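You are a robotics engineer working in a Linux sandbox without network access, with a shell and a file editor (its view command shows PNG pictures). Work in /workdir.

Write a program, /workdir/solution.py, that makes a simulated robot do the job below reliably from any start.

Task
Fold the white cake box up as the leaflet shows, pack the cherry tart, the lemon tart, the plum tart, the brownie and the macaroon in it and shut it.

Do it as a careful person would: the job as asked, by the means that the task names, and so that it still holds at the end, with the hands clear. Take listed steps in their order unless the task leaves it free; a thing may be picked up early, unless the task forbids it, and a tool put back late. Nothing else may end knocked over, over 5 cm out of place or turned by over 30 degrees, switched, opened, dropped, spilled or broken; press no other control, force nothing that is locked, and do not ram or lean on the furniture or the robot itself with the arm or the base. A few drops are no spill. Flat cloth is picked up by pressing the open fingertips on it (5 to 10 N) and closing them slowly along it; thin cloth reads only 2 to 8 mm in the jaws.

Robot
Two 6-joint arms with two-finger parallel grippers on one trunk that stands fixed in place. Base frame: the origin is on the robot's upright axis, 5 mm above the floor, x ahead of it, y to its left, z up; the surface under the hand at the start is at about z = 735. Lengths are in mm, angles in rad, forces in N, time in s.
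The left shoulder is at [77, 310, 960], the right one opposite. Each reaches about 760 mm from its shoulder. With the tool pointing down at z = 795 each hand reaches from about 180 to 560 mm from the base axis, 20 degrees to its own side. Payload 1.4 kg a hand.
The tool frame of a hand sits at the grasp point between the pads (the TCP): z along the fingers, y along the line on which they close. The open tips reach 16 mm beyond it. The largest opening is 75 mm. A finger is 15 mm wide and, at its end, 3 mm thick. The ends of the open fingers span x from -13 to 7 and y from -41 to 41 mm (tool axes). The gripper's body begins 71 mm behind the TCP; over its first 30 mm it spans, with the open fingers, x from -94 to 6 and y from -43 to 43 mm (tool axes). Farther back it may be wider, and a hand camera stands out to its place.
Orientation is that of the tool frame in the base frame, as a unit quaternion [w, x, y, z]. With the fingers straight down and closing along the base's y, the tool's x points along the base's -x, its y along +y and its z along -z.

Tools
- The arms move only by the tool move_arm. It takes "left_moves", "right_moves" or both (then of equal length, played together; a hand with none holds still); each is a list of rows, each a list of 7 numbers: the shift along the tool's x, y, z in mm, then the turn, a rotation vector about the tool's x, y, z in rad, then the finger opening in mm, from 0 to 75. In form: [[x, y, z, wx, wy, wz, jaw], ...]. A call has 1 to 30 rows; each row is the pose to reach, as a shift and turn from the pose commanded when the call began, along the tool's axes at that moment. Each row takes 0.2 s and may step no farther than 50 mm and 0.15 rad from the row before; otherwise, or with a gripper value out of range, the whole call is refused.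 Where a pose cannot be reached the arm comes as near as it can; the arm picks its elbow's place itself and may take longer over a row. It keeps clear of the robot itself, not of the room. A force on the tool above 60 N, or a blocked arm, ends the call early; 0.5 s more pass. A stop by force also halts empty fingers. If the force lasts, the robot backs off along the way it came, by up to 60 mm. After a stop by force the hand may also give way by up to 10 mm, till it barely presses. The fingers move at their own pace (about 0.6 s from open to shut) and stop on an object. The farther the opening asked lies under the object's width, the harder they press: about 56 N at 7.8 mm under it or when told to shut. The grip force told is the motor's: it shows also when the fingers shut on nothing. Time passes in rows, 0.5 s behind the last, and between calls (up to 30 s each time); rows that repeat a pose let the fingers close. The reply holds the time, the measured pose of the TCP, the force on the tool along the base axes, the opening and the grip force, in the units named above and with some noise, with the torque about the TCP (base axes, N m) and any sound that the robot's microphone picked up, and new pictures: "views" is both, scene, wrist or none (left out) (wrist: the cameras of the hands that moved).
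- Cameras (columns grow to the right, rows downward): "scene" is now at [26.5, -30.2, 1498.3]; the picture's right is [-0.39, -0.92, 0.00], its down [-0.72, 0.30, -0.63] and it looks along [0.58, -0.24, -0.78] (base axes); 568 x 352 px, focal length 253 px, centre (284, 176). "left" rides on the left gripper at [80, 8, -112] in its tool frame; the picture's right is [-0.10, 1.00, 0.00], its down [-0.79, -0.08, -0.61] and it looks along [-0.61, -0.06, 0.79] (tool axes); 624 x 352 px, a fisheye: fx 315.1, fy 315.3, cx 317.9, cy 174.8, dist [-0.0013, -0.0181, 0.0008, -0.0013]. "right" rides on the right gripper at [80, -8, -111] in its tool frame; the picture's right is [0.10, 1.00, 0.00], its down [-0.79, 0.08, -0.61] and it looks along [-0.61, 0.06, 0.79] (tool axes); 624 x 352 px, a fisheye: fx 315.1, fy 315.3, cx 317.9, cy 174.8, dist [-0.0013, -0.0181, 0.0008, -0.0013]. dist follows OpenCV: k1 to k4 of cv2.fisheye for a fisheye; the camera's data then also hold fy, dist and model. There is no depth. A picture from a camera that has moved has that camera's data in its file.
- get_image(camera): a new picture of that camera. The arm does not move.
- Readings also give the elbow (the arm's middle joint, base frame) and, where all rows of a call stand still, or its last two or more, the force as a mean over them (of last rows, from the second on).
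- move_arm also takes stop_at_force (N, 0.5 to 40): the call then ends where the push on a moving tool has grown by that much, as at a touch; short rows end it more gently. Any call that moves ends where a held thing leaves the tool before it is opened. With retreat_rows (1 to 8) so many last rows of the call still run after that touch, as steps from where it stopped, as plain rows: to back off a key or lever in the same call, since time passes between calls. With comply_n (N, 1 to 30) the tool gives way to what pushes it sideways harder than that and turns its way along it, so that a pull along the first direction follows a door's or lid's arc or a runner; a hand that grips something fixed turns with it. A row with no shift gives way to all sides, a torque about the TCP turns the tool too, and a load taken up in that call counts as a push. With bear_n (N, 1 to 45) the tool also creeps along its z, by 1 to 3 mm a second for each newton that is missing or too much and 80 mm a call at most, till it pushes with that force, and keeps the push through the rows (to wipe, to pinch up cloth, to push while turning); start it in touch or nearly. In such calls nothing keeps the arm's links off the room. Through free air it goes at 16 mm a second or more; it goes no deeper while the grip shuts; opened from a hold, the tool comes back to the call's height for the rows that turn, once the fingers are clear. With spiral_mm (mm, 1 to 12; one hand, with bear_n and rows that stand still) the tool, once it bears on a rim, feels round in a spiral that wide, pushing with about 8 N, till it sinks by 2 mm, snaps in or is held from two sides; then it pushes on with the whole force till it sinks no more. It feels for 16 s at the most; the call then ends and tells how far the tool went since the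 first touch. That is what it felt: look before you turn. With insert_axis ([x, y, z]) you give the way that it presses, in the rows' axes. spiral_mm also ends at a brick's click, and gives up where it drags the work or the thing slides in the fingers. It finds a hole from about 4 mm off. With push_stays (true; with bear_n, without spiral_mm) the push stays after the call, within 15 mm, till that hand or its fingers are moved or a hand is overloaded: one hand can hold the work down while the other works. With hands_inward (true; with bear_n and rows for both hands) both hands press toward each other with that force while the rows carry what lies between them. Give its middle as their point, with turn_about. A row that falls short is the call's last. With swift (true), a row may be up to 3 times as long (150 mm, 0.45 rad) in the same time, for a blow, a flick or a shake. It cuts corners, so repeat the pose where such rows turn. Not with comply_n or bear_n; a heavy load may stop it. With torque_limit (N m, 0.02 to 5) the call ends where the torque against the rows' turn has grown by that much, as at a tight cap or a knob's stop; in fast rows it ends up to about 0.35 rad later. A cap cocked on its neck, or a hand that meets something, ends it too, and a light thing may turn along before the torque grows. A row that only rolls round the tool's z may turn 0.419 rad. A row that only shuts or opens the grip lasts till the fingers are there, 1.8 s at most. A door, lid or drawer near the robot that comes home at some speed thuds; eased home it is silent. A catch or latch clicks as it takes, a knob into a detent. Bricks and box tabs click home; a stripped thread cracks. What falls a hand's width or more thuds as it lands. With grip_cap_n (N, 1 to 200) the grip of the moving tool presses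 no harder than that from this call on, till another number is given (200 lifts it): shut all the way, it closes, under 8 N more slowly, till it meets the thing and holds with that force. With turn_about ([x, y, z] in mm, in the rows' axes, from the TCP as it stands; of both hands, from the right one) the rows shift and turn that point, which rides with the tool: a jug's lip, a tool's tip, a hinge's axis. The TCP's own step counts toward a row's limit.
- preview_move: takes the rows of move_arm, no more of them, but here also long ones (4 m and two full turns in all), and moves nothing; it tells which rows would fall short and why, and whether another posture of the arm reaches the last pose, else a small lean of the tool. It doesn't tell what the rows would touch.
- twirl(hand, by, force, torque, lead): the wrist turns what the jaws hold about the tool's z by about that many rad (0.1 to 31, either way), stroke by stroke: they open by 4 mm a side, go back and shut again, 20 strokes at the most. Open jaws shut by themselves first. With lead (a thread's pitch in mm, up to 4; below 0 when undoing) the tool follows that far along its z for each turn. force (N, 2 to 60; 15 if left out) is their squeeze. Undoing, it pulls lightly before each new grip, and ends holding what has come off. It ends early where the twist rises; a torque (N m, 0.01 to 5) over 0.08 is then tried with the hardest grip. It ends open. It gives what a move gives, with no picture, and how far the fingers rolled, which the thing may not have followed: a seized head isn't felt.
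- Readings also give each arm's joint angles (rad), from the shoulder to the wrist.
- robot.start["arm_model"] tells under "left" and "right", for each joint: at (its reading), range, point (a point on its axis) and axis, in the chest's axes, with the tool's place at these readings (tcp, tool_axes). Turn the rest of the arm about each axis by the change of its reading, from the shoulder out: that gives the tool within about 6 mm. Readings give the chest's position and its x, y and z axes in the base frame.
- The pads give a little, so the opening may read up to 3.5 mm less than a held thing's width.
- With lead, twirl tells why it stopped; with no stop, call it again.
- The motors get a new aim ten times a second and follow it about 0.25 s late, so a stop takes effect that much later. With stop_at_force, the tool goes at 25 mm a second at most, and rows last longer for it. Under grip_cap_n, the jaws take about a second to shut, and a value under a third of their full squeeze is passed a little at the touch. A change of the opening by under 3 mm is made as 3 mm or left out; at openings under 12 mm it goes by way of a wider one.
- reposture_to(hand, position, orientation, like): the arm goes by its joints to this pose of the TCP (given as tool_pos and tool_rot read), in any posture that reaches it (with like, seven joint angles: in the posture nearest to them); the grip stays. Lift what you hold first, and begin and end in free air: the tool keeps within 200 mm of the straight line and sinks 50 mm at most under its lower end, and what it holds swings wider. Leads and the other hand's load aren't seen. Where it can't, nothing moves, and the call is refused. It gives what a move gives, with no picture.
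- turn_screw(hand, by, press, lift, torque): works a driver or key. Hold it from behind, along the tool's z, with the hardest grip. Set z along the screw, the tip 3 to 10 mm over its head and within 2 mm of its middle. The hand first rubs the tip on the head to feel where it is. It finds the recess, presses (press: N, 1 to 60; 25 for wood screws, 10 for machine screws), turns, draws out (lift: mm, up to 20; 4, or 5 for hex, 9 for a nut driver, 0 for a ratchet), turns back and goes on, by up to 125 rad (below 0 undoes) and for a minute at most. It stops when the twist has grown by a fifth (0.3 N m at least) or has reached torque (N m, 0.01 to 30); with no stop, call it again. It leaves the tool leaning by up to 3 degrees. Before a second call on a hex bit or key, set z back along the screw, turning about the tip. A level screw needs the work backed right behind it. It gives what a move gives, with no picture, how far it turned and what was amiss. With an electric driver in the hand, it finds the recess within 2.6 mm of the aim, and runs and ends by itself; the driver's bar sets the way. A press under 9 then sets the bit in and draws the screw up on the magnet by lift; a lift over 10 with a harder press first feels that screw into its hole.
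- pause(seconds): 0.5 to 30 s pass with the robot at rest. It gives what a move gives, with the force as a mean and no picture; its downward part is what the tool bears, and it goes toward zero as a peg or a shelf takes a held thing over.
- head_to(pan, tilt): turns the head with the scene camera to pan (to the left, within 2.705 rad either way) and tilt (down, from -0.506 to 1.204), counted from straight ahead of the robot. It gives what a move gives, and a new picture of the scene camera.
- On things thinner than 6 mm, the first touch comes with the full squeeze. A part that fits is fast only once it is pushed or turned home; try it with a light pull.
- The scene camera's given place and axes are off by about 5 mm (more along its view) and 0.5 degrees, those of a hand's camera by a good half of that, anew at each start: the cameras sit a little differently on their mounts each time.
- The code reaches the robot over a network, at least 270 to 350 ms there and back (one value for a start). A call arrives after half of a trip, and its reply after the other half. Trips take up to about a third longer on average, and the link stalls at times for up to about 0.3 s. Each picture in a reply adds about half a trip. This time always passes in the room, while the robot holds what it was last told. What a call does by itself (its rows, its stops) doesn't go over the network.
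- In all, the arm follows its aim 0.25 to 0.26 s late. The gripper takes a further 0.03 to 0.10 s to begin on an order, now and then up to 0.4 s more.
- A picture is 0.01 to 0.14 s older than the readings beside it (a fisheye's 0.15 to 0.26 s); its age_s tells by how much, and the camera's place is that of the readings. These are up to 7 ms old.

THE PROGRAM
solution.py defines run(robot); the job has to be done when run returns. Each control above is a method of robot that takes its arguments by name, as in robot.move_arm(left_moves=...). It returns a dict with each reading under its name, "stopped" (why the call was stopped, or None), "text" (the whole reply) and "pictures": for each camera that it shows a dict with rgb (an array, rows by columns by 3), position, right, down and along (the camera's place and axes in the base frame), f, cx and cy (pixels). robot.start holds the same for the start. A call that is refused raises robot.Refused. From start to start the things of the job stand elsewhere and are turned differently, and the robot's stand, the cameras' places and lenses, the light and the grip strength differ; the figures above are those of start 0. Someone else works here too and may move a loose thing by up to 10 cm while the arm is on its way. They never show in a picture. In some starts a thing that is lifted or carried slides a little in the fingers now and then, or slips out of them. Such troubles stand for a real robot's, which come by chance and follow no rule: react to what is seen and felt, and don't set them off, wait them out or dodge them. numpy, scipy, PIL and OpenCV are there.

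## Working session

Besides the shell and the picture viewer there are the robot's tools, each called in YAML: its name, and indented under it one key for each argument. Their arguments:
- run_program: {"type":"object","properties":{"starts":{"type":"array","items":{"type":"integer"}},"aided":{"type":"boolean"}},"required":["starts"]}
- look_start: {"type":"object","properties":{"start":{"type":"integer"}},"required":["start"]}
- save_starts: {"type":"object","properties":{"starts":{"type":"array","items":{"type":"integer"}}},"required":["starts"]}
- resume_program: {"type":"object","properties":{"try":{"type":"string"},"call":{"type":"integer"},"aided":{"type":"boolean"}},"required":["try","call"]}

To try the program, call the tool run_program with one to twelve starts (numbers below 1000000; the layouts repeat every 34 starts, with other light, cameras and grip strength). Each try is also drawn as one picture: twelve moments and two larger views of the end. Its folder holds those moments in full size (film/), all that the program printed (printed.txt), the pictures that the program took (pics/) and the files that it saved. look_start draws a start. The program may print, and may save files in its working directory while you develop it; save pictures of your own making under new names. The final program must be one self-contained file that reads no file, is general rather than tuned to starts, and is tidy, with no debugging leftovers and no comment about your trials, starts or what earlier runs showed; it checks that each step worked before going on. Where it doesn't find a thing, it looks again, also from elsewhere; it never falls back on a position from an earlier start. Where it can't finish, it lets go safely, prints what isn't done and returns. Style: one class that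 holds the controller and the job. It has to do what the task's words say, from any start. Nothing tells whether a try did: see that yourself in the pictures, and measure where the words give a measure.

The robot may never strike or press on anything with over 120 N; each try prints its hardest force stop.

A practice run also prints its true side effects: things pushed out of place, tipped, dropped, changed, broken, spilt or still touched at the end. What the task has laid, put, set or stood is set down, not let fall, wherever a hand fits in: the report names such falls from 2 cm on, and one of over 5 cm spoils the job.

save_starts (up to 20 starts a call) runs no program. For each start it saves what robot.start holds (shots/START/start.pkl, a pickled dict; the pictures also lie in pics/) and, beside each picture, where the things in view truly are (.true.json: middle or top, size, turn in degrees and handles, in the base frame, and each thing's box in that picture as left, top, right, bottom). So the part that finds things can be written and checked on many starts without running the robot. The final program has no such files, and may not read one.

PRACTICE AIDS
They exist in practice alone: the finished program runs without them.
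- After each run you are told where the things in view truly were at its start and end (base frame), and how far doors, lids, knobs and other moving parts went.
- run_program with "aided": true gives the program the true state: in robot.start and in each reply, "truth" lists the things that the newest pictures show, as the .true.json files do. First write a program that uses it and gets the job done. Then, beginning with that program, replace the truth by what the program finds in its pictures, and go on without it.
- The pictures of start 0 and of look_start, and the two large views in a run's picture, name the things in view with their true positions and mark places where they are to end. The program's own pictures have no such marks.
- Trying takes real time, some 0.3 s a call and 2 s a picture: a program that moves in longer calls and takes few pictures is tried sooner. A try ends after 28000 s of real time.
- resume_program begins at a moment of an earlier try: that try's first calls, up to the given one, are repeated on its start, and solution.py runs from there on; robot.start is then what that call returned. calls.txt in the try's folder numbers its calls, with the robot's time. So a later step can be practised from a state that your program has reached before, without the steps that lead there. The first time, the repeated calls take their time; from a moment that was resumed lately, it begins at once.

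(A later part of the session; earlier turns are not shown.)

run_program:
  starts: [5]
  aided: true

```text
start 5: the program ran to its end; ended at 278 s after 478 calls; force stops 0; side effects: none; picture: runs/040_start5/film.png
truly, at the start (base frame, mm): white cake box middle [427.0, -176.0, 751.0], turned -161.0 degrees; cherry tart middle [368.0, 200.0, 773.0], turned 180.0 degrees; white cake box inside top [427.0, -177.0, 753.0], turned -161.0 degrees; lemon tart middle [448.0, 199.0, 773.0], turned -143.0 degrees; plum tart middle [528.0, 198.0, 773.0], turned -106.0 degrees; brownie middle [403.0, 125.0, 774.0], turned -172.0 degrees; macaroon middle [493.0, 124.0, 774.0], turned 180.0 degrees; white cake box right front ear middle [281.0, -111.0, 751.0], turned to 0.0 degrees (shut 90.0, open 0.0); white cake box wall top middle [384.0, -52.0, 751.0], turned to -0.0 degrees (shut 90.0, open 0.0); white cake box inner wall middle [376.0, -30.0, 751.0], turned to 0.0 degrees (shut 90.0, open 0.0); white cake box front wall middle [392.0, -74.0, 751.0], turned to -0.0 degrees (shut 90.0, open 0.0); white cake box right side middle [316.0, -214.0, 751.0], turned to 0.0 degrees (shut 90.0, open 0.0); white cake box right back ear middle [351.0, -315.0, 751.0], turned to 0.0 degrees (shut 90.0, open 0.0); white cake box left front ear middle [502.0, -35.0, 751.0], turned to 0.0 degrees (shut 90.0, open 0.0); white cake box back wall middle [462.0, -277.0, 751.0], turned to -0.0 degrees (shut 90.0, open 0.0); white cake box left side middle [537.0, -138.0, 751.0], turned to 0.0 degrees (shut 90.0, open 0.0)
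truly, at the end (base frame, mm): white cake box middle [427.0, -176.0, 751.0], turned -161.0 degrees; cherry tart middle [368.0, 200.0, 773.0], turned 180.0 degrees; white cake box inside top [427.0, -177.0, 753.0], turned -161.0 degrees; lemon tart middle [448.0, 199.0, 773.0], turned -143.0 degrees; plum tart middle [528.0, 198.0, 773.0], turned -106.0 degrees; brownie middle [403.0, 125.0, 774.0], turned -172.0 degrees; macaroon middle [493.0, 124.0, 774.0], turned 180.0 degrees; white cake box wall top middle [384.0, -52.0, 751.0], turned to -0.0 degrees (shut 90.0, open 0.0); white cake box front wall middle [392.0, -74.0, 751.0], turned to -0.0 degrees (shut 90.0, open 0.0); white cake box inner wall middle [376.0, -30.0, 751.0], turned to 0.0 degrees (shut 90.0, open 0.0); white cake box right front ear middle [281.0, -111.0, 751.0], turned to 0.0 degrees (shut 90.0, open 0.0); white cake box right side middle [316.0, -214.0, 751.0], turned to 0.0 degrees (shut 90.0, open 0.0); white cake box right back ear middle [351.0, -315.0, 751.0], turned to 0.0 degrees (shut 90.0, open 0.0); white cake box right lid wing middle [394.0, -411.0, 751.0], turned to 0.0 degrees (shut 90.0, open 0.0); white cake box left front ear middle [502.0, -35.0, 751.0], turned to 0.0 degrees (shut 90.0, open 0.0); white cake box left side middle [537.0, -138.0, 751.0], turned to 0.0 degrees (shut 90.0, open 0.0)
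truly, parts that move: white cake box right front ear turns from 90 (shut) to 0 (open) degrees: 0 at the start, 0 to 0 on the way, 0 at the end; white cake box wall top turns from 90 (shut) to 0 (open) degrees: -0 at the start, -0 to -0 on the way, -0 at the end; white cake box inner wall turns from 90 (shut) to 0 (open) degrees: 0 at the start, 0 to 0 on the way, 0 at the end; white cake box front wall turns from 90 (shut) to 0 (open) degrees: -0 at the start, -0 to -0 on the way, -0 at the end; white cake box right side turns from 90 (shut) to 0 (open) degrees: 0 at the start, 0 to 0 on the way, 0 at the end; white cake box right back ear turns from 90 (shut) to 0 (open) degrees: 0 at the start, 0 to 0 on the way, 0 at the end; white cake box left front ear turns from 90 (shut) to 0 (open) degrees: 0 at the start, 0 to 0 on the way, 0 at the end; white cake box back wall turns from 90 (shut) to 0 (open) degrees: -0 at the start, -0 to -0 on the way, -0 at the end
right hand would fall short: row 23, 24, 25, 26, 27, 28 (row 23: the arm would meet the other arm; short by 8.0 mm and 0.0 rad; no clear posture reaches the last pose from here; it does with the tool turned by [0.419, 0.227, 0.227] rad about the base axes)
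right hand would fall short: row 25, 26, 27, 28 (row 25: the arm would meet the other arm; short by 6.0 mm and 0.0 rad; no clear posture reaches the last pose from here; it does with the tool turned by [0.227, -0.105, 0.07] rad about the base axes)
right hand would fall short: row 25, 26, 27, 28 (row 25: the arm would meet the other arm; short by 6.0 mm and 0.0 rad; no clear posture reaches the last pose from here; it does with the tool turned by [0.017, -0.262, -0.07] rad about the base axes)
right hand would fall short: row 22, 23, 24, 25, 26, 27, 28 (row 22: the arm would meet the other arm; short by 5.0 mm and 0.0 rad; no clear posture reaches the last pose from here; it does with the tool turned by [0.122, 0.227, 0.0] rad about the base axes)
```

```bash
cd /workdir && cat > dev/an_arms.py <<'E'
import sys,pickle,re; sys.path.insert(0,'dev')
from lib import *
class R: start=pickle.load(open('shots/5/start.pkl','rb'))
s=CakeBoxPacker(R); D=[]
for ql,al,jl,qs,jr,t in pickle.load(open('runs/040_start5/arms.pkl','rb')):
    m=re.search(r'row (\d+): the arm would meet the other arm; short by ([\d.]+)',t)
    if m and int(m[1])>1 and qs[int(m[1])-1] is not None and qs[int(m[1])-2] is not None: D.append((ql,jl,(qs[int(m[1])-1]+qs[int(m[1])-2])/2,jr))
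print(len(D))
def pts(h,q,j):
    tool,_,J=s.forward(h,q); f=FILLED[0]+[0,j/2,0]
    return tool,apply(tool,np.vstack([f,f*[1,-1,1],*FILLED[1:]])),np.linspace(J[1:4],J[2:5],12).reshape(-1,3),J
if __name__=='__main__':
  rows=[]
  for ql,jl,qr,jr in D:
    Tl,Pl,Ll,_=pts('left',ql,jl); Tr,Pr,Lr,_=pts('right',qr,jr); d=cdist(Pl,Pr); i,j=np.unravel_index(d.argmin(),d.shape)
    rows.append([d.min(),cdist(Ll,Lr).min()-100,cdist(Lr,Pl).min()-55,cdist(Pr,Ll).min()-55,*apply(inverse(Tl),Pl[i]),*apply(inverse(Tr),Pr[j])])
  rows=np.array(rows); m=rows[:,:4].min(1); a=rows[:,:4].argmin(1)
  for k in range(4): print(k,(a==k).sum(),np.percentile(m[a==k],[0,10,50,90,100]) if (a==k).any() else '', 'all',np.percentile(rows[:,k],[0,5,20]))
  print(rows[np.argsort(-m)[:25]].round())
E
python3 dev/an_arms.py
```

```text
264
0 141 [ 0.9  2.1  3.9 13.3 51.4] all [0.8 1.5 2.5]
1 5 [-6.7 -1.1 25.1 36.  41.1] all [-6.7 19.  25.1]
2 43 [-26.  -13.8  -0.7  14.2  29.1] all [-26.   -4.4  11.6]
3 75 [-42.4 -34.1 -10.2   8.4  45.2] all [-42.4 -27.5  -0.5]
[[  51.  125.  105.   59.  -94.   45.  -62.  -10.   45.  -62.]
 [  48.  114.  127.   45.  -94.  -15. -100.   95.    7.  -98.]
 [  59.   41.   50.   68.  -94.   63.  -55.    7.   45. -100.]
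 [  38.  145.  128.   38.  -44.   45. -100.   95.  -22.  -98.]
 [  48.   49.   44.   36.  -78.  -34. -145.  -94.  -45. -100.]
 [  36.  142.  116.   33.  -78.   34. -145.   95.  -22.  -98.]
 [  30.  147.  121.   43.  -77.   45. -100.   95.  -22.  -98.]
 [  37.   52.   29.   55.    7.  -45. -100.  -78.  -34. -175.]
 [  29.   29.   37.   33.    7.  -45.  -75.  -94.   50.  -55.]
 [  41.   31.   28.   51.    7.   45.  -62.  -94.   45. -100.]
 [  33.   25.   32.   30.  -94.   45.  -87.  -27.   45. -100.]
 [  23.   35.   23.   39.  -94.  -62.  -55.    7.   45. -100.]
 [  21.  105.  102.   41.  -94.   15.  -62.  -43.   50.  -14.]
 [  32.   32.   20.   79.  -94.  -30.  -62.  -10.   34. -190.]
 [  20.   30.   20.   37.  -81.   59.  -45.  -77.   63.  -57.]
 [  20.   46.   49.   34.    7.  -62.  -66.    7.   25.  -50.]
 [  19.  119.  118.   23.  -94.   45. -100.   95.    7.  -98.]
 [  21.   59.   68.   18.  -44.  -45. -100.  -94.  -45.  -62.]
 [  18.   32.   26.   27.  -81.  -38.  -45.   77.   22. -126.]
 [  18.   19.   29.   22.  -94.   45. -100.  -94.   45. -100.]
 [  17.   31.   40.   26.  -94.  -25.  -55.  -94.   45.  -75.]
 [  17.   28.   36.   19.  -27.  -45. -100.  -94.  -45.  -75.]
 [  28.  128.  111.   17.  -78.   34. -145.   95.    7.  -98.]
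 [  25.  122.  115.   16.  -78.   34. -145.   95.   22.  -98.]
 [  16.   35.   49.   29.  -94.   30. -100.  -43.   45.  -62.]]
```

```bash
cd /workdir && cat > /tmp/f.py <<'E'
import sys; sys.path.insert(0,'dev')
from an_arms import *
from scipy.optimize import least_squares
F=[(pts('left',ql,jl),pts('right',qr,jr),jl,jr) for ql,jl,qr,jr in D]
m=[min(cdist(l[1],r[1]).min(),cdist(l[2],r[2]).min()-100,cdist(r[2],l[1]).min()-55,cdist(r[1],l[2]).min()-55) for l,r,_,_ in F]
print([(round(m[i]),int(F[i][2]),int(F[i][3])) for i in np.argsort(m)[::-1][:30]])
E
python3 /tmp/f.py; rm -f /tmp/*.png; python3 dev/lp.py 039_start5 /tmp/a.png 1 2.4 s:159
```

```text
264
[(51, 0, 0), (45, 0, 0), (41, 75, 0), (38, 0, 0), (36, 0, 0), (33, 0, 0), (30, 0, 0), (29, 0, 0), (29, 0, 75), (28, 0, 0), (25, 75, 0), (23, 75, 0), (21, 75, 75), (20, 0, 75), (20, 75, 75), (20, 75, 0), (19, 75, 75), (18, 0, 0), (18, 75, 75), (18, 75, 0), (17, 0, 0), (17, 0, 0), (17, 0, 0), (16, 0, 75), (16, 75, 0), (16, 0, 0), (15, 75, 0), (14, 0, 0), (14, 0, 0), (13, 0, 75)]
```

View /tmp/a.png

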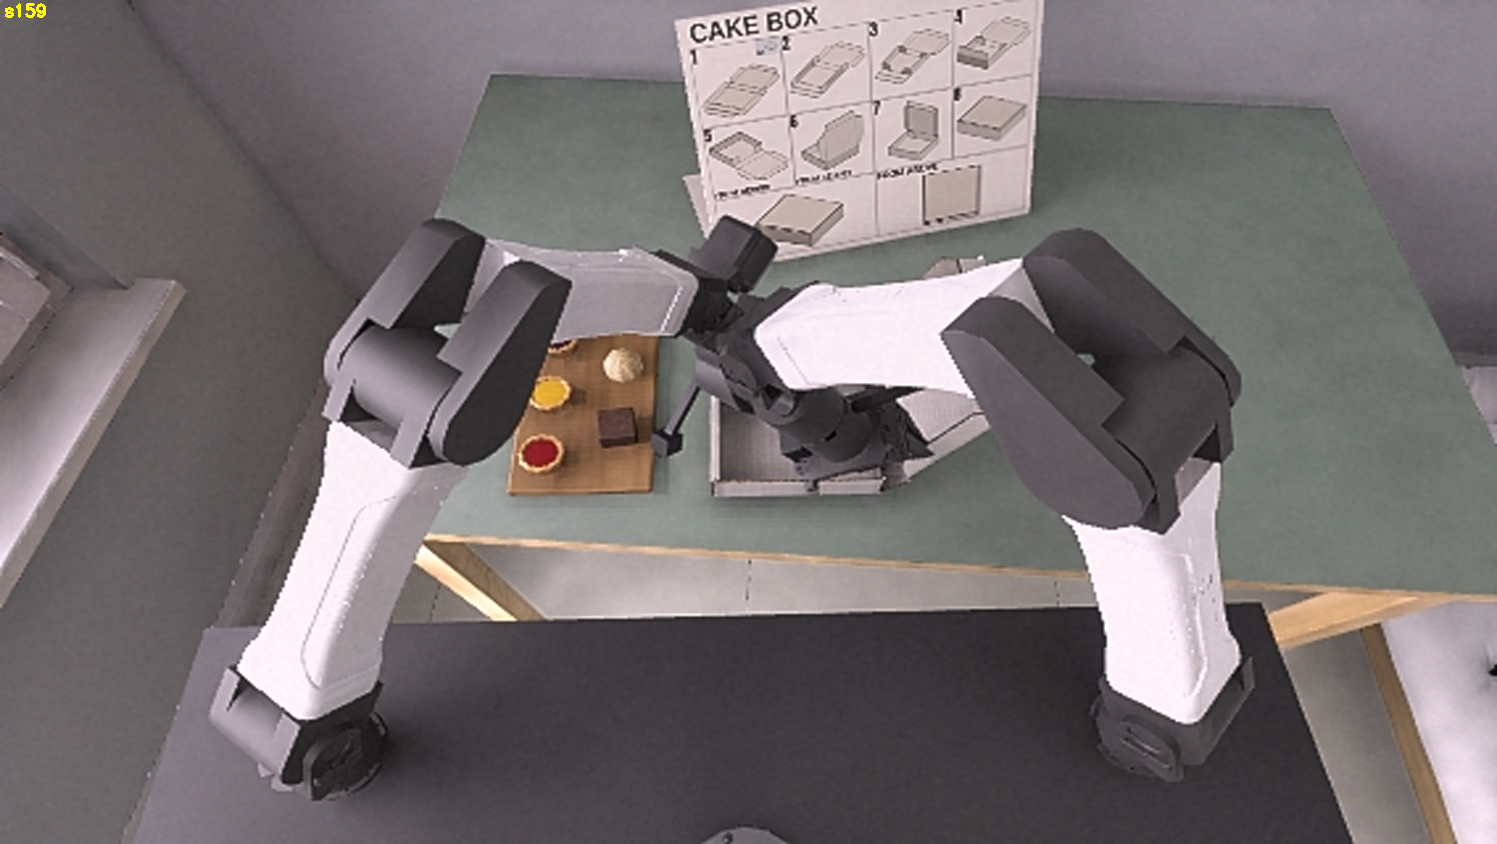

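```bash
cd /workdir && cat > /tmp/f.py <<'E'
import sys; sys.path.insert(0,'dev')
from an_arms import *
from scipy.optimize import least_squares
F=[(pts('left',ql,jl),pts('right',qr,jr),jl,jr) for ql,jl,qr,jr in D]
base=[cdist(l[1],r[1]).min() for l,r,_,_ in F]
def model(p,T,J,jaw,sg):
    dx,z,y0,rr,r1,r2,r3,r4,r5,m0,ax=p
    y=y0+(75-jaw)/2
    rack=np.array([[-44+k*dx,s_*yy,z] for k in(1,-1) for s_ in(1,-1) for yy in(y,y-12,y-24) if MODE==0 or k*s_*MODE*(sg if MIR else 1)>0])
    P=np.vstack([apply(T,rack),np.linspace(J[1],J[2],8),np.linspace(J[2],J[3],10),np.linspace(J[3],J[4],4),J[4]+(J[4]-J[3])/74*ax])
    r=np.r_[[rr]*len(rack),[r1]*8,np.linspace(r2,r3,10),np.linspace(r3,r4,4),r5]
    return P,r
def res(p):
    o=[]
    for (l,r,jl,jr),b in zip(F,base):
        A,ra=model(p,l[0],l[3],jl,-1); B,rb=model(p,r[0],r[3],jr,1)
        o.append(min(b,(cdist(A,B)-ra[:,None]-rb).min(),(cdist(A,r[1])-ra[:,None]).min(),(cdist(l[1],B)-rb).min()))
    return np.array(o)
for MODE,MIR in((0,0),(1,0),(-1,0)):
    f=least_squares(lambda p:(lambda e:np.where(e>0,e,e*.4))(res(p)-2),[25,-70,40,8,50,50,45,40,35,0,10],loss='soft_l1',f_scale=8,diff_step=.03,max_nfev=25)
    print(MODE,MIR,f.x,np.percentile(res(f.x),[0,5,25,50,75,90,95,99,100]),f.cost)
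E
python3 /tmp/f.py
```

```text
264
0 0 [  51.4 -114.4   79.7    6.7  185.   181.5  -32.6  -26.3  -10.5   -0.   -72.7] [-46.7  -5.4  -1.8   0.4   2.7   4.7   6.9  13.8  23.3] 1119.0643090391738
1 0 [  24.9  -95.8   86.5    7.7  188.4  193.2 -410.4  -37.6    4.9    0.    18.1] [-54.9  -9.6  -2.5   1.2   3.6   5.9  10.6  23.3  36.4] 2264.8948736725965
-1 0 [  29.3 -119.4   75.6    7.8  189.3  188.7 -149.     5.1   26.     0.   -48.1] [-51.   -7.5  -1.8   1.7   3.7   5.5   7.4  15.3  21.5] 1467.2701366978094
```

```bash
cd /workdir && rm -f /tmp/*.png; python3 dev/lp.py 038_start5 /tmp/a.png 2 1.3 s:155 s:157 s:158 l:158; python3 - <<'E'
from PIL import Image
import numpy as np
a=np.array(Image.open('/tmp/a.png')).astype(float); Image.fromarray((255*(a/255)**.6).astype('uint8')).save('/tmp/a.png')
E
```

```text
(no output)
```

View /tmp/a.png

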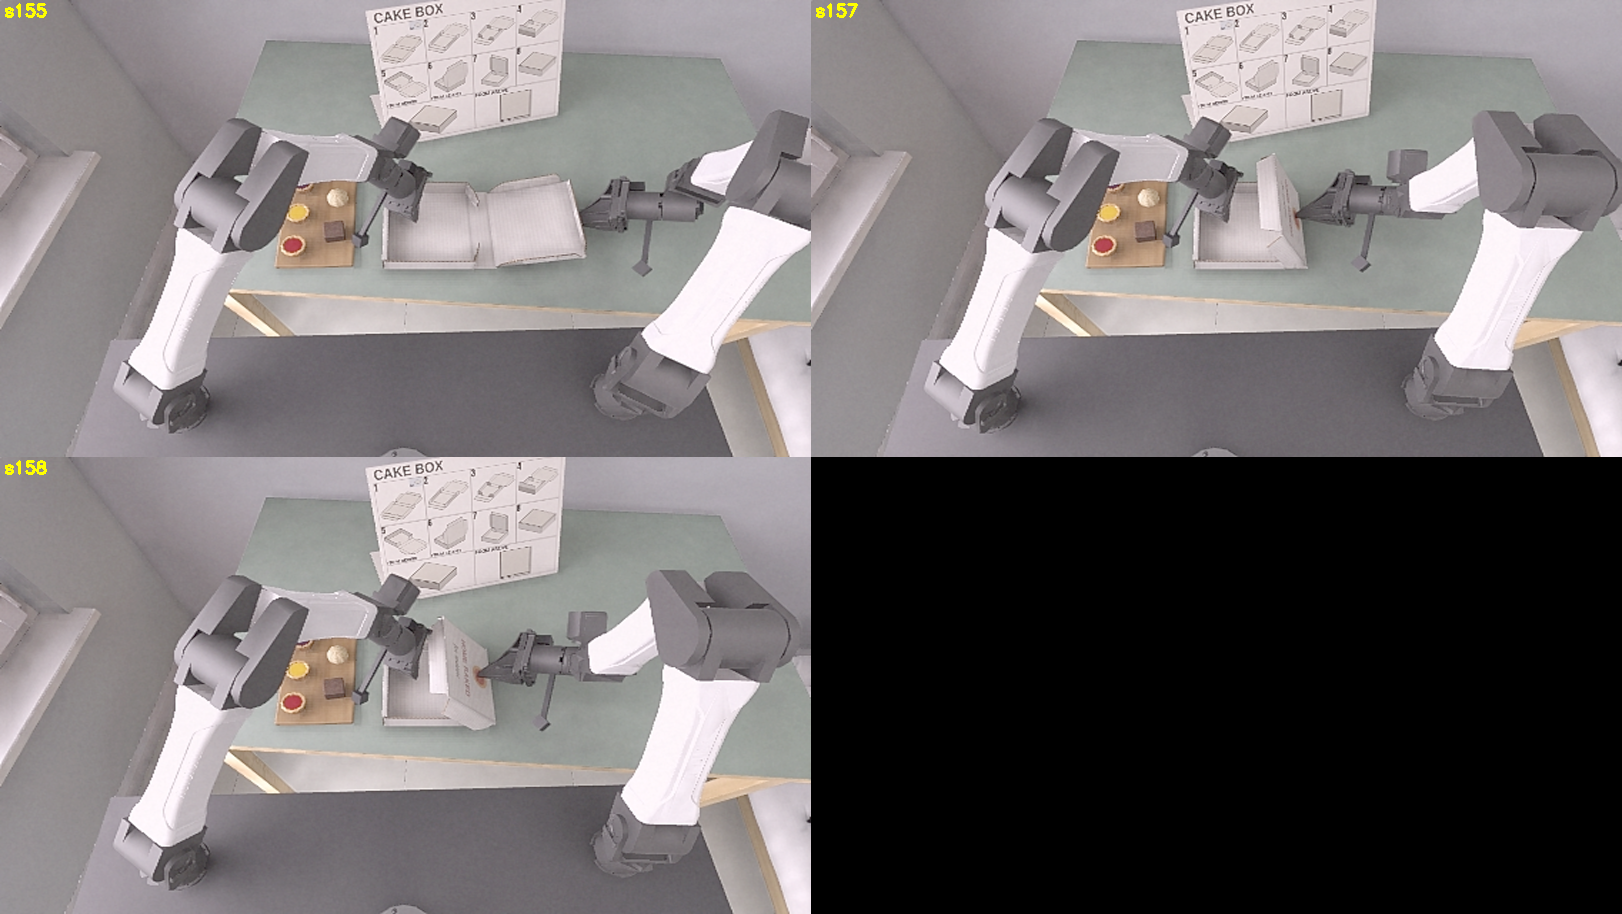

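```bash
cd /workdir && cat > /tmp/f.py <<'E'
import sys; sys.path.insert(0,'dev')
from an_arms import *
from scipy.optimize import least_squares
F=[(pts('left',ql,jl),pts('right',qr,jr),jl,jr) for ql,jl,qr,jr in D]
N='dx z y0 rr r2 r3 r4 r5 ax bx by bz br mr cr cx cz fr sr fk'.split()
p0=np.array([25,-70,35,10,50,35,35,40,40,35,30,-75,20,35,18,80,-112,6,10,14.]); lo=p0-[25,30,35,8,15,15,15,15,30,15,15,15,10,10,10,15,15,5,8,10]; hi=2*p0-lo
def model(p,T,J,jaw):
    dx,z,y0,rr,r2,r3,r4,r5,ax,bx,by,bz,br,mr,cr,cx,cz,fr,sr,fk=p
    y=y0+(75-jaw)/2; fj=75 if OPEN else jaw
    H=[[-44+k*dx,s_*yy,z,rr] for k in(1,-1) for s_ in(1,-1) for yy in(y,y-12,y-24) if MODE==0 or k*s_*MODE>0] if MODE!=9 else []
    H+=[[-44+a*bx,b*by,bz,br] for a in(-1,0,1) for b in(-1,0,1)]+[[-44,0,zz,mr] for zz in(-105,-130,-155)]+[[cx,0,cz,cr]]+[[x,0,cz,sr] for x in(0,15,30,45,60)]
    H+=[[x,k*(fj/2+yy),zz,r] for k in(1,-1) for x,yy,zz,r in((0,1,10,fr),(-5,3,-5,fr+2),(-22,4,-10,fr+2),(-8,10,-30,fk),(-38,10,-32,fk),(-10,12,-52,fk),(-45,12,-52,fk),(-78,12,-55,fk))]
    H=np.array(H)
    P=np.vstack([apply(T,H[:,:3]),np.linspace(J[2],J[3],10),np.linspace(J[3],J[4],4),J[4]+(J[4]-J[3])/74*ax])
    return P,np.r_[H[:,3],np.linspace(r2,r3,10),np.linspace(r3,r4,4),r5]
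def res(p):
    o=[]
    for l,r,jl,jr in F:
        A,ra=model(p,l[0],l[3],jl); B,rb=model(p,r[0],r[3],jr); o.append((cdist(A,B)-ra[:,None]-rb).min())
    return np.array(o)
for MODE,OPEN in((0,0),(1,0),(-1,0),(9,1),(9,0)):
    f=least_squares(res,p0,bounds=(lo,hi),loss='soft_l1',f_scale=4,max_nfev=25)
    print(MODE,OPEN,' '.join(f'{n}={v:.0f}' for n,v in zip(N,f.x)),np.percentile(res(f.x),[0,5,25,50,75,90,95,99,100]),round(f.cost))
E
python3 /tmp/f.py
```

```text
264
0 0 dx=34 z=-79 y0=38 rr=3 r2=65 r3=50 r4=25 r5=32 ax=23 bx=50 by=38 bz=-90 br=10 mr=25 cr=17 cx=65 cz=-97 fr=4 sr=3 fk=7 [-20.2 -13.4  -6.6  -1.3   5.2  14.1  25.2  33.1  49.3] 6011
1 0 dx=36 z=-60 y0=53 rr=2 r2=64 r3=50 r4=38 r5=25 ax=47 bx=50 by=45 bz=-90 br=10 mr=25 cr=15 cx=68 cz=-97 fr=4 sr=4 fk=5 [-23.6 -15.1  -5.7  -0.8   4.6  13.   22.6  38.7  50.4] 5577
-1 0 dx=24 z=-100 y0=47 rr=4 r2=64 r3=50 r4=38 r5=25 ax=22 bx=50 by=45 bz=-90 br=11 mr=25 cr=16 cx=65 cz=-97 fr=5 sr=3 fk=5 [-23.6 -13.1  -5.4  -0.5   5.9  12.8  21.9  37.1  51.7] 5328
9 1 dx=25 z=-56 y0=16 rr=2 r2=64 r3=50 r4=37 r5=27 ax=43 bx=50 by=45 bz=-90 br=11 mr=25 cr=8 cx=89 cz=-98 fr=5 sr=2 fk=5 [-23.6 -13.   -5.1  -0.6   5.6  13.2  24.5  40.3  43. ] 5495
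9 0 dx=25 z=-69 y0=0 rr=6 r2=64 r3=50 r4=38 r5=25 ax=49 bx=50 by=45 bz=-90 br=11 mr=25 cr=15 cx=66 cz=-97 fr=5 sr=3 fk=5 [-24.6 -13.4  -5.5  -0.6   6.8  16.6  22.7  42.1  50.6] 6158
```

```bash
cd /workdir && cat >> /tmp/f.py <<'E'
e=res(f.x)
for i in np.argsort(-e)[:14]:
    l,r,jl,jr=F[i]; A,ra=model(f.x,l[0],l[3],jl); B,rb=model(f.x,r[0],r[3],jr); d=cdist(A,B)-ra[:,None]-rb; a,b=np.unravel_index(d.argmin(),d.shape)
    print(i,round(e[i]),jl,jr,a,b,apply(inverse(l[0]),B[b]).round(),apply(inverse(r[0]),A[a]).round(),'elbows',round(np.linalg.norm(l[3][2]-r[3][2])),'fore',round(d[-15:-5,-15:-5].min()),round(d[-15:].min()),round(d[:,-15:].min()))
E
sed -i 's/^for MODE,OPEN in.*/for MODE,OPEN in((9,0),):/' /tmp/f.py; python3 /tmp/f.py; python3 - <<'E'
import pickle,re,collections
T=[o[-1] for o in pickle.load(open('/workdir/runs/040_start5/arms.pkl','rb'))]
print(collections.Counter(re.sub(r'[-\d.]+(, )?','',t.split(';')[0])[:110] for t in T))
print(sorted(collections.Counter(round(float(m[1])) for t in T for m in [re.search('other arm; short by ([\d.]+)',t)] if m).items()))
E
```

```text
264
9 0 dx=25 z=-69 y0=0 rr=6 r2=64 r3=50 r4=38 r5=25 ax=49 bx=50 by=45 bz=-90 br=11 mr=25 cr=15 cx=66 cz=-97 fr=5 sr=3 fk=5 [-24.6 -13.4  -5.5  -0.6   6.8  16.6  22.7  42.1  50.6] 6158
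46 51 0.0 0.0 0 12 [-163.  -23. -117.] [122. -23. -49.] elbows 413 fore 105 78 105
131 50 0.0 0.0 2 5 [-107.  116. -103.] [-31.  90. -34.] elbows 452 fore 156 80 105
135 44 0.0 0.0 5 12 [ -29.  111. -110.] [104. -50. -66.] elbows 441 fore 147 72 134
146 41 75.0 0.0 43 41 [-190.  -23. -188.] [-135.  151. -241.] elbows 379 fore 41 41 41
51 39 0.0 0.0 0 0 [ -72.  -85. -131.] [-103. -104.  -74.] elbows 437 fore 60 39 60
112 36 0.0 0.0 6 47 [  26. -127. -107.] [ -93.  -70. -164.] elbows 419 fore 76 68 36
127 34 0.0 0.0 2 12 [-79. 103. -96.] [ 97. -45. -71.] elbows 455 fore 172 71 122
174 31 0.0 0.0 2 12 [-104.   95. -118.] [ 79. -30. -49.] elbows 440 fore 145 69 113
181 30 0.0 0.0 8 2 [ 19.  85. -57.] [-114.   81. -124.] elbows 381 fore 36 33 33
124 28 0.0 0.0 2 12 [-101.   79. -133.] [ 68.  -7. -43.] elbows 448 fore 159 49 102
166 24 75.0 75.0 25 8 [-117.   41.  -45.] [  14.   84. -100.] elbows 395 fore 43 43 27
118 24 0.0 0.0 47 0 [ -55.  -67. -138.] [-167.  -52.  -79.] elbows 447 fore 96 24 73
21 23 0.0 75.0 0 42 [-165.  -52. -138.] [   7.   54. -222.] elbows 373 fore 50 40 23
140 23 75.0 75.0 1 22 [-128.    6.  -71.] [-48.  85. -27.] elbows 431 fore 115 68 105
Counter({'right hand would fall short: row  (row : the arm would meet the other arm': 264, 'every row is in reach': 183, 'right hand would fall short: row  (row : joint  at its end ( is at the shoulder)': 1})
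[(3, 21), (4, 49), (5, 40), (6, 55), (7, 35), (8, 39), (9, 24), (10, 1)]<stdin>:4: SyntaxWarning: invalid escape sequence '\d'
```

```bash
cd /workdir && python3 - <<'E'
t=open('dev/dbg.py').read()
t=t.replace("""s.truth[n]=t; s.tt[n]=s.ncall
""","""s.truth[n]=t; s.tt[n]=s.ncall
        if s.tt.get('lid')==s.ncall and s.tt.get('back')!=s.ncall and r.get('truth'):
            b=s.truth['white cake box']; p=about(UP,-b['yaw'])@np.subtract(s.truth['lid']['centre'],b['centre']); l=np.radians(s.truth['lid']['now'])
            s.truth['back']={'now':np.degrees(np.arctan2(p[2],p[1]-86.5)-np.arctan2(81.5*np.sin(l),41+81.5*np.cos(l)))}; s.tt['back']=s.ncall
""",1)
open('dev/dbg.py','w').write(t)
t=open('dev/exp_lift.py').read()
a=t.index("    for name,f in"); b=t.index("    print('clear'")
t=t[:a]+"    p=partial(wingway,s,'wingR',1,35,a=86)\n    go('lift',*[p(b,0) for b in np.linspace(30,58,7)])\n"+t[b:]
t=t.replace("linspace(65,30,5)","linspace(58,30,5)")
open('dev/exp.py','w').write(t)
E
dev/mk.sh dev/exp.py runs/039_start5 158 && python3 dev/fake.py 5 | cut -c1-70 | grep -v off
```

```text
clear 45.01895333291168
released 161
-50 [175, 172, 184, 201, 209]
-60 [125, 129, 131, 148, 156]
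-70 [34, 91, 79, 97, 107]
== start 5 time 646
```

resume_program:
  try: "039_start5"
  call: 158
  aided: true

```text
start 5: the program ran to its end; ended at 649 s after 10 calls; force stops 0; side effects: cake box is still touched; cake box lid is still touched; picture: runs/041_start5/film.png
truly, at the start (base frame, mm): white cake box middle [427.0, -176.0, 751.0], turned -161.0 degrees; cherry tart middle [368.0, 200.0, 773.0], turned 180.0 degrees; white cake box inside top [427.0, -177.0, 753.0], turned -161.0 degrees; lemon tart middle [448.0, 199.0, 773.0], turned -143.0 degrees; plum tart middle [528.0, 198.0, 773.0], turned -106.0 degrees; brownie middle [403.0, 125.0, 774.0], turned -172.0 degrees; macaroon middle [493.0, 124.0, 774.0], turned 180.0 degrees; white cake box right front ear middle [281.0, -111.0, 751.0], turned to 0.0 degrees (shut 90.0, open 0.0); white cake box wall top middle [384.0, -52.0, 751.0], turned to -0.0 degrees (shut 90.0, open 0.0); white cake box inner wall middle [376.0, -30.0, 751.0], turned to 0.0 degrees (shut 90.0, open 0.0); white cake box front wall middle [392.0, -74.0, 751.0], turned to -0.0 degrees (shut 90.0, open 0.0); white cake box right side middle [316.0, -214.0, 751.0], turned to 0.0 degrees (shut 90.0, open 0.0); white cake box right back ear middle [351.0, -315.0, 751.0], turned to 0.0 degrees (shut 90.0, open 0.0); white cake box left front ear middle [502.0, -35.0, 751.0], turned to 0.0 degrees (shut 90.0, open 0.0); white cake box back wall middle [462.0, -277.0, 751.0], turned to -0.0 degrees (shut 90.0, open 0.0); white cake box left side middle [537.0, -138.0, 751.0], turned to 0.0 degrees (shut 90.0, open 0.0)
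truly, at the end (base frame, mm): white cake box middle [420.0, -63.0, 751.0], turned 180.0 degrees; cherry tart middle [368.0, 200.0, 773.0], turned 180.0 degrees; white cake box inside top [420.0, -65.0, 753.0], turned 180.0 degrees; lemon tart middle [448.0, 199.0, 773.0], turned -143.0 degrees; plum tart middle [528.0, 198.0, 773.0], turned -106.0 degrees; brownie middle [403.0, 125.0, 774.0], turned -172.0 degrees; macaroon middle [493.0, 124.0, 774.0], turned 180.0 degrees; white cake box lid flap middle [419.0, -297.0, 896.0], turned to 86.8 degrees (shut 90.0, open 0.0); white cake box inner wall middle [420.0, 16.0, 773.0], turned to 96.0 degrees (shut 90.0, open 0.0); white cake box lid middle [419.0, -244.0, 830.0], turned to 0.2 degrees (shut 90.0, open 0.0); white cake box front wall middle [420.0, 23.0, 772.0], turned to 89.3 degrees (shut 90.0, open 0.0); white cake box wall top middle [420.0, 20.0, 793.0], turned to 82.9 degrees (shut 90.0, open 0.0); white cake box left side middle [516.0, -64.0, 772.0], turned to 89.5 degrees (shut 90.0, open 0.0); white cake box right lid wing middle [326.0, -236.0, 844.0], turned to 85.5 degrees (shut 90.0, open 0.0); white cake box left lid wing middle [512.0, -236.0, 844.0], turned to 86.6 degrees (shut 90.0, open 0.0); white cake box right side middle [323.0, -63.0, 772.0], turned to 88.7 degrees (shut 90.0, open 0.0)
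truly, parts that move: white cake box right front ear turns from 90 (shut) to 0 (open) degrees: 0 at the start, 0 to 89.5 on the way, 89.5 at the end; white cake box wall top turns from 90 (shut) to 0 (open) degrees: -0 at the start, -0 to 82.9 on the way, 82.9 at the end; white cake box inner wall turns from 90 (shut) to 0 (open) degrees: 0 at the start, 0 to 96 on the way, 96 at the end; white cake box front wall turns from 90 (shut) to 0 (open) degrees: -0 at the start, -0 to 89.3 on the way, 89.3 at the end; white cake box right side turns from 90 (shut) to 0 (open) degrees: 0 at the start, 0 to 88.7 on the way, 88.7 at the end; white cake box right back ear turns from 90 (shut) to 0 (open) degrees: 0 at the start, 0 to 172 on the way, 91.9 at the end; white cake box left front ear turns from 90 (shut) to 0 (open) degrees: 0 at the start, 0 to 0 on the way, 0 at the end; white cake box back wall turns from 90 (shut) to 0 (open) degrees: -0 at the start, -0 to 89 on the way, 89 at the end
159 lift off [1.6 5.  0.2] F [ 2.6  3.  -0.5] back=49 lid=10 flap=87 wingL=87 wingR=86 bearL=90 bearR=92 box[420, -64, 751] y180 t0
clear 45.01895333291168
160 lower off [ 1.3  2.3 -0.8] F [-0.7 -0.4 -0.1] back=27 lid=4 flap=87 wingL=87 wingR=86 bearL=90 bearR=92 box[420, -64, 751] y180 t0
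161 open off [-0.1  0.5  0.4] F [ 1.9  0.3 -0.2] back=14 lid=4 flap=87 wingL=87 wingR=86 bearL=90 bearR=92 box[420, -64, 751] y180 t0
released 161
-50 [175, 172, 184, 201, 209]
-60 [125, 129, 131, 148, 156]
-70 [34, 91, 79, 97, 107]
164 under off [ 2.9 -0.2 -2.5] F [-0.7  1.2 -1.8] back=19 lid=-0 flap=87 wingL=87 wingR=86 bearL=90 bearR=92 box[420, -64, 751] y180 t0
165 arc off [-0.   1.8 -2.5] F [-1.3  1.4 -0.5] back=58 lid=11 flap=87 wingL=87 wingR=86 bearL=90 bearR=92 box[420, -64, 751] y180 t0
166 slide off [-2.8  6.8 -0.8] F [0.2 3.1 0.3] back=61 lid=3 flap=87 wingL=87 wingR=86 bearL=90 bearR=92 box[420, -63, 751] y180 t0
167 push off [-4.5 -1.3  6.1] F [2.3 3.4 1.7] back=89 lid=-0 flap=87 wingL=87 wingR=86 bearL=90 bearR=92 box[420, -63, 751] y180 t0
168 back off [ 0.7  0.3 -0.6] F [ 3.2 -2.2  2.1] back=40 lid=0 flap=87 wingL=87 wingR=86 bearL=90 bearR=92 box[420, -63, 751] y180 t0
```

```bash
cd /workdir && cp dev/exp.py dev/exp_lift2.py && cat > /tmp/g.py <<'E'
import sys,pickle,json; sys.path.insert(0,'dev')
from lib import *
for n in range(34):
    class R: start=pickle.load(open(f'shots/{n}/start.pkl','rb'))
    s=CakeBoxPacker(R); T={t['name']:t for c in('scene','left','right') for t in json.load(open(f'shots/{n}/pics/000_{c}.true.json'))['things']}
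    b=T['white cake box']; o=[]
    for k in('cherry tart','lemon tart','plum tart','brownie','macaroon'):
        if k not in T: o.append('?'); continue
        p=np.array(T[k]['centre'])-[0,0,5]; best=[]
        for h in HANDS:
            best.append(next((l for l in range(0,70,3) if s.ease(h,Way(pose(s.downward(h,p,0,l),p)@pose(p=-TIP)))>0),99))
        o.append(f"{p[0]:.0f},{p[1]:.0f}:{best[0]}/{best[1]}".replace('99','-'))
    print(n,[int(v) for v in b['centre'][:2]],int(b['yaw']%360),'|',' '.join(o))
E
python3 /tmp/g.py
```

```text
0 [455, -252] 179 | 754,150:54/- 743,71:57/- 731,-8:63/60 675,125:36/69 663,36:39/48
1 [507, -183] 199 | 500,230:0/48 450,168:0/30 400,106:0/12 420,249:0/39 363,179:0/18
2 [365, -83] 202 | 521,304:0/- 502,226:0/48 484,148:0/30 440,286:0/51 419,1-:0/30
3 [359, -301] 202 | 356,164:0/15 426,126:0/18 496,88:0/24 352,82:0/0 431,39:0/6
4 [488, -15] 171 | 450,364:0/- 530,359:0/- 609,355:15/- 481,288:0/57 571,282:6/-
5 [427, -176] 199 | 368,200:0/24 448,1-:0/33 528,198:0/45 403,125:0/15 493,124:0/27
6 [469, -120] 190 | 451,229:0/39 523,265:0/60 595,300:12/- 516,178:0/42 597,218:15/66
7 [479, -308] 160 | 716,109:45/- 697,31:48/57 679,-47:54/42 635,91:30/51 615,3:33/33
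8 [514, -183] 151 | 535,235:0/57 531,155:3/39 527,75:9/27 459,203:0/36 454,113:0/21
9 [487, -250] 11 | 608,114:21/48 529,125:6/33 450,135:0/24 582,193:12/57 493,204:0/42
10 [452, -123] 157 | 595,181:15/57 517,164:0/39 439,146:0/24 544,246:3/60 456,226:0/39
11 [515, -235] 164 | 423,113:0/15 497,143:0/33 571,173:9/51 484,58:3/18 567,91:15/36
12 [457, -122] 158 | 433,292:0/51 400,219:0/30 368,146:0/15 350,290:0/39 314,208:0/21
13 [376, -135] 181 | 300,186:0/15 328,261:0/33 356,336:0/51 383,194:0/24 414,279:0/45
14 [394, -280] 165 | 428,33:0/3 405,109:0/12 381,186:0/24 489,89:0/21 462,175:0/33
15 [378, -174] 145 | 509,173:0/39 444,126:0/21 380,78:0/3 436,212:0/36 363,158:0/15
16 [495, -22] 182 | 531,290:0/- 460,325:0/66 388,360:0/63 532,373:0/- 451,412:0/-
17 [407, -139] 183 | 449,129:0/21 458,208:0/36 467,288:0/57 527,156:3/39 537,245:0/60
18 [329, -169] 189 | 475,95:0/21 491,173:0/36 508,251:0/54 556,115:12/36 574,203:9/57
19 [480, -255] 159 | 415,105:0/12 467,166:0/30 520,226:0/51 495,84:0/21 554,152:9/42
20 [417, -49] 186 | 408,350:0/63 430,273:0/45 453,196:0/33 346,294:0/39 372,208:0/27
21 [526, -194] 161 | 592,184:15/57 519,151:0/36 447,117:0/21 528,237:0/54 446,1-:0/33
22 [452, 43] 165 | 435,278:0/48 358,302:0/42 282,326:0/42 423,360:0/- 337,387:0/66
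23 [480, -284] 166 | 494,191:0/39 485,111:0/24 476,32:3/12 416,164:0/24 406,74:0/6
24 [458, -119] 168 | 326,176:0/15 324,256:0/30 322,336:0/48 400,214:0/30 398,304:0/48
25 [487, -136] 157 | 609,1-:18/66 530,187:0/45 451,175:0/30 563,267:6/- 474,254:0/48
26 [478, -201] 195 | 501,255:0/54 570,216:9/60 640,176:24/69 495,173:0/36 573,128:15/42
27 [490, 3] 218 | 563,430:9/- 577,351:9/- 591,273:12/- 496,381:0/- 512,293:0/66
28 [420, -83] 195 | 314,300:0/39 390,276:0/42 466,252:0/48 325,218:0/24 411,191:0/27
29 [478, -219] 169 | 523,82:6/27 573,145:12/45 623,207:21/- 604,63:24/39 660,134:33/63
30 [485, -19] 192 | 411,355:0/66 483,320:0/69 555,286:3/- 411,272:0/42 492,233:0/48
31 [410, -6] 196 | 317,404:0/69 339,327:0/48 361,250:0/33 255,349:0/45 280,262:0/27
32 [437, -156] 206 | 516,118:3/30 436,108:0/18 357,97:0/3 471,187:0/36 381,176:0/21
33 [479, -208] 158 | 729,100:51/- 651,82:33/51 573,64:18/33 677,164:33/- 589,144:15/48
```

```bash
cd /workdir && cat > dev/exp.py <<'E'
ITEMS=(('cherry tart',46,(-30,36)),('lemon tart',46,(30,36)),('plum tart',46,(-55,-26)),('brownie',40,(0,-26)),('macaroon',42,(55,-26)))
def grasp(p,heading,pitch,jaw):
    R=about(UP,heading)@about([0,1,0],pitch)@np.diag([1.,-1,-1]); return Way(pose(R,p)@pose(p=-TIP+[0,0,5]),float(jaw))
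def exp(s):
    Dev.quiet=True; sync(s); h='left'
    w=s.goal[h]; s.move(left=[w._replace(push=w.push/5),Way(w.pose),Way(pose(p=[-20,40,90])@w.pose)],right=[pushway(s,Stance('right',-1,0,20),40,0,150,-60,30,off=40)],speed=100)
    for name,width,uv in ITEMS:
        t=s.truth[name]; p=np.array([*t['centre'][:2],t['foot_top_z'][0]+12]); hd=(t['yaw']-135)%90+135 if name=='brownie' else 180
        q=apply(s.box(),[*uv,3+12]); g=lambda p,z,hd,jaw: grasp(p+z*UP,hd,20,jaw)
        r=s.travel(h,g(p,60,hd,66).pose,66,hold=2,views='wrist')
        r=s.move(left=[g(p,0,hd,66)],speed=80,hold=1); r=s.move(left=[g(p,0,hd,0)],hold=6,grip=4,views='wrist'); print(s.ncall,name,r['left_gripper_width'],r['left_grasp_force'],s.truth[name]['centre'],p)
        r=s.move(left=[g(p,48,hd,0),g(q,57,180,0)],speed=120,hold=1,views='wrist')
        r=s.move(left=[g(q,8,180,0),g(q,-1,180,0)._replace(speed=25)],speed=80,hold=1,views='wrist'); print('   down',r['left_gripper_width'],s.truth[name]['centre'],q,r['left_ft_force'])
        r=s.move(left=[g(q,0,180,width+12)]*5+[g(q,70,180,width+12)],speed=100,hold=1,views='wrist'); print('   left',s.truth[name]['centre'],s.truth[name]['tilt'],s.tbox())
    print('packed',s.ncall)
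E
dev/mk.sh dev/exp.py runs/041_start5 168 && python3 dev/fake.py 5 | cut -c1-100 | tail
```

```text
         ~~~^^^
  File "/workdir/solution.py", line 960, in exp
    r=s.move(left=[g(p,48,hd,0),g(q,57,180,0)],speed=120,hold=1,views='wrist')
  File "/workdir/solution.py", line 308, in move
    aims = {hand: np.vstack([self.aim[hand], self.aims(hand, own)]) for hand, own in rows.items()}
                                             ~~~~~~~~~^^^^^^^^^^^
  File "/workdir/solution.py", line 296, in aims
    raise Trouble(f'the {hand} arm cannot reach a pose')
solution.Trouble: the left arm cannot reach a pose
== start 5 time 659
```

```bash
cd /workdir && sed -i "s/,180,0)/,160,0)/g; s/,180,width/,160,width/g; s/hd,20,jaw/hd,25,jaw/" dev/exp.py && dev/mk.sh dev/exp.py runs/041_start5 168 && python3 dev/fake.py 5 | cut -c1-100 | tail -4
```

```text
   down 0.0 [493.0, 124.0, 774.0] [365.  -38.  764.3] [1.1, -0.7, 20.6]
   left [493.0, 124.0, 774.0] 0 box[420, -63, 751] y180 t0
packed 199
== start 5 time 735
```

resume_program:
  try: "041_start5"
  call: 168
  aided: true

```text
start 5: the program ran to its end; ended at 741 s after 31 calls; force stops 0; side effects: none; picture: runs/042_start5/film.png
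truly, at the start (base frame, mm): white cake box middle [427.0, -176.0, 751.0], turned -161.0 degrees; cherry tart middle [368.0, 200.0, 773.0], turned 180.0 degrees; white cake box inside top [427.0, -177.0, 753.0], turned -161.0 degrees; lemon tart middle [448.0, 199.0, 773.0], turned -143.0 degrees; plum tart middle [528.0, 198.0, 773.0], turned -106.0 degrees; brownie middle [403.0, 125.0, 774.0], turned -172.0 degrees; macaroon middle [493.0, 124.0, 774.0], turned 180.0 degrees; white cake box right front ear middle [281.0, -111.0, 751.0], turned to 0.0 degrees (shut 90.0, open 0.0); white cake box wall top middle [384.0, -52.0, 751.0], turned to -0.0 degrees (shut 90.0, open 0.0); white cake box inner wall middle [376.0, -30.0, 751.0], turned to 0.0 degrees (shut 90.0, open 0.0); white cake box front wall middle [392.0, -74.0, 751.0], turned to -0.0 degrees (shut 90.0, open 0.0); white cake box right side middle [316.0, -214.0, 751.0], turned to 0.0 degrees (shut 90.0, open 0.0); white cake box right back ear middle [351.0, -315.0, 751.0], turned to 0.0 degrees (shut 90.0, open 0.0); white cake box left front ear middle [502.0, -35.0, 751.0], turned to 0.0 degrees (shut 90.0, open 0.0); white cake box back wall middle [462.0, -277.0, 751.0], turned to -0.0 degrees (shut 90.0, open 0.0); white cake box left side middle [537.0, -138.0, 751.0], turned to 0.0 degrees (shut 90.0, open 0.0)
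truly, at the end (base frame, mm): white cake box middle [420.0, -64.0, 751.0], turned 180.0 degrees; cherry tart middle [449.0, -98.0, 764.0], turned 160.0 degrees; white cake box inside top [420.0, -66.0, 753.0], turned 180.0 degrees; lemon tart middle [414.0, 185.0, 773.0], turned -137.0 degrees; plum tart middle [474.0, -39.0, 764.0], turned -126.0 degrees; brownie middle [420.0, -36.0, 765.0], turned 160.0 degrees; macaroon middle [365.0, -38.0, 765.0], turned 160.0 degrees; white cake box lid flap middle [419.0, -309.0, 883.0], turned to 86.8 degrees (shut 90.0, open 0.0); white cake box right side middle [323.0, -64.0, 772.0], turned to 88.7 degrees (shut 90.0, open 0.0); white cake box right front ear middle [349.0, 20.0, 773.0], turned to 89.5 degrees (shut 90.0, open 0.0); white cake box lid middle [419.0, -251.0, 822.0], turned to 0.0 degrees (shut 90.0, open 0.0); white cake box wall top middle [421.0, 19.0, 793.0], turned to 82.9 degrees (shut 90.0, open 0.0); white cake box inner wall middle [421.0, 16.0, 773.0], turned to 96.0 degrees (shut 90.0, open 0.0); white cake box front wall middle [421.0, 23.0, 772.0], turned to 89.3 degrees (shut 90.0, open 0.0); white cake box right back ear middle [346.0, -146.0, 772.0], turned to 91.9 degrees (shut 90.0, open 0.0); white cake box right lid wing middle [326.0, -244.0, 837.0], turned to 85.5 degrees (shut 90.0, open 0.0)
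truly, parts that move: white cake box right front ear turns from 90 (shut) to 0 (open) degrees: 0 at the start, 0 to 89.5 on the way, 89.5 at the end; white cake box wall top turns from 90 (shut) to 0 (open) degrees: -0 at the start, -0 to 82.9 on the way, 82.9 at the end; white cake box inner wall turns from 90 (shut) to 0 (open) degrees: 0 at the start, 0 to 96 on the way, 96 at the end; white cake box front wall turns from 90 (shut) to 0 (open) degrees: -0 at the start, -0 to 89.3 on the way, 89.3 at the end; white cake box right side turns from 90 (shut) to 0 (open) degrees: 0 at the start, 0 to 88.7 on the way, 88.7 at the end; white cake box right back ear turns from 90 (shut) to 0 (open) degrees: 0 at the start, 0 to 91.9 on the way, 91.9 at the end; white cake box left front ear turns from 90 (shut) to 0 (open) degrees: 0 at the start, 0 to 0 on the way, 0 at the end; white cake box back wall turns from 90 (shut) to 0 (open) degrees: -0 at the start, -0 to 89 on the way, 35.3 at the end
172 cherry tart 43.0 3.8 [368.0, 200.0, 773.0] [368. 200. 774.]
   down 43.0 [449.0, -98.0, 764.0] [450.  -99.  764.1] [-5.8, 6.5, 0.6]
   left [449.0, -98.0, 764.0] 0 box[420, -64, 751] y180 t0
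178 lemon tart 39.2 0.0 [415.0, 183.0, 773.0] [448. 199. 774.]
   down 0.0 [414.0, 185.0, 773.0] [390.  -99.  764.2] [-2.2, 2.9, 1.2]
   left [414.0, 185.0, 773.0] 0 box[420, -64, 751] y180 t0
184 plum tart 43.1 9.2 [528.0, 198.0, 773.0] [528. 198. 774.]
   down 41.3 [474.0, -38.0, 764.0] [475.  -37.  764.1] [-2.7, 2.4, 1.4]
   left [474.0, -39.0, 764.0] 0 box[420, -64, 751] y180 t0
190 brownie 39.1 3.6 [403.0, 125.0, 774.0] [403. 125. 774.]
   down 32.8 [420.0, -36.0, 765.0] [420.  -37.  764.2] [-1.3, 1.3, 2.4]
   left [420.0, -36.0, 765.0] 0 box[420, -64, 751] y180 t0
196 macaroon 37.8 0.5 [493.0, 125.0, 774.0] [493. 124. 774.]
   down 35.8 [365.0, -38.0, 766.0] [365.  -37.  764.3] [-2.4, 1.4, 1.8]
   left [365.0, -38.0, 765.0] 0 box[420, -64, 751] y180 t0
packed 199
```

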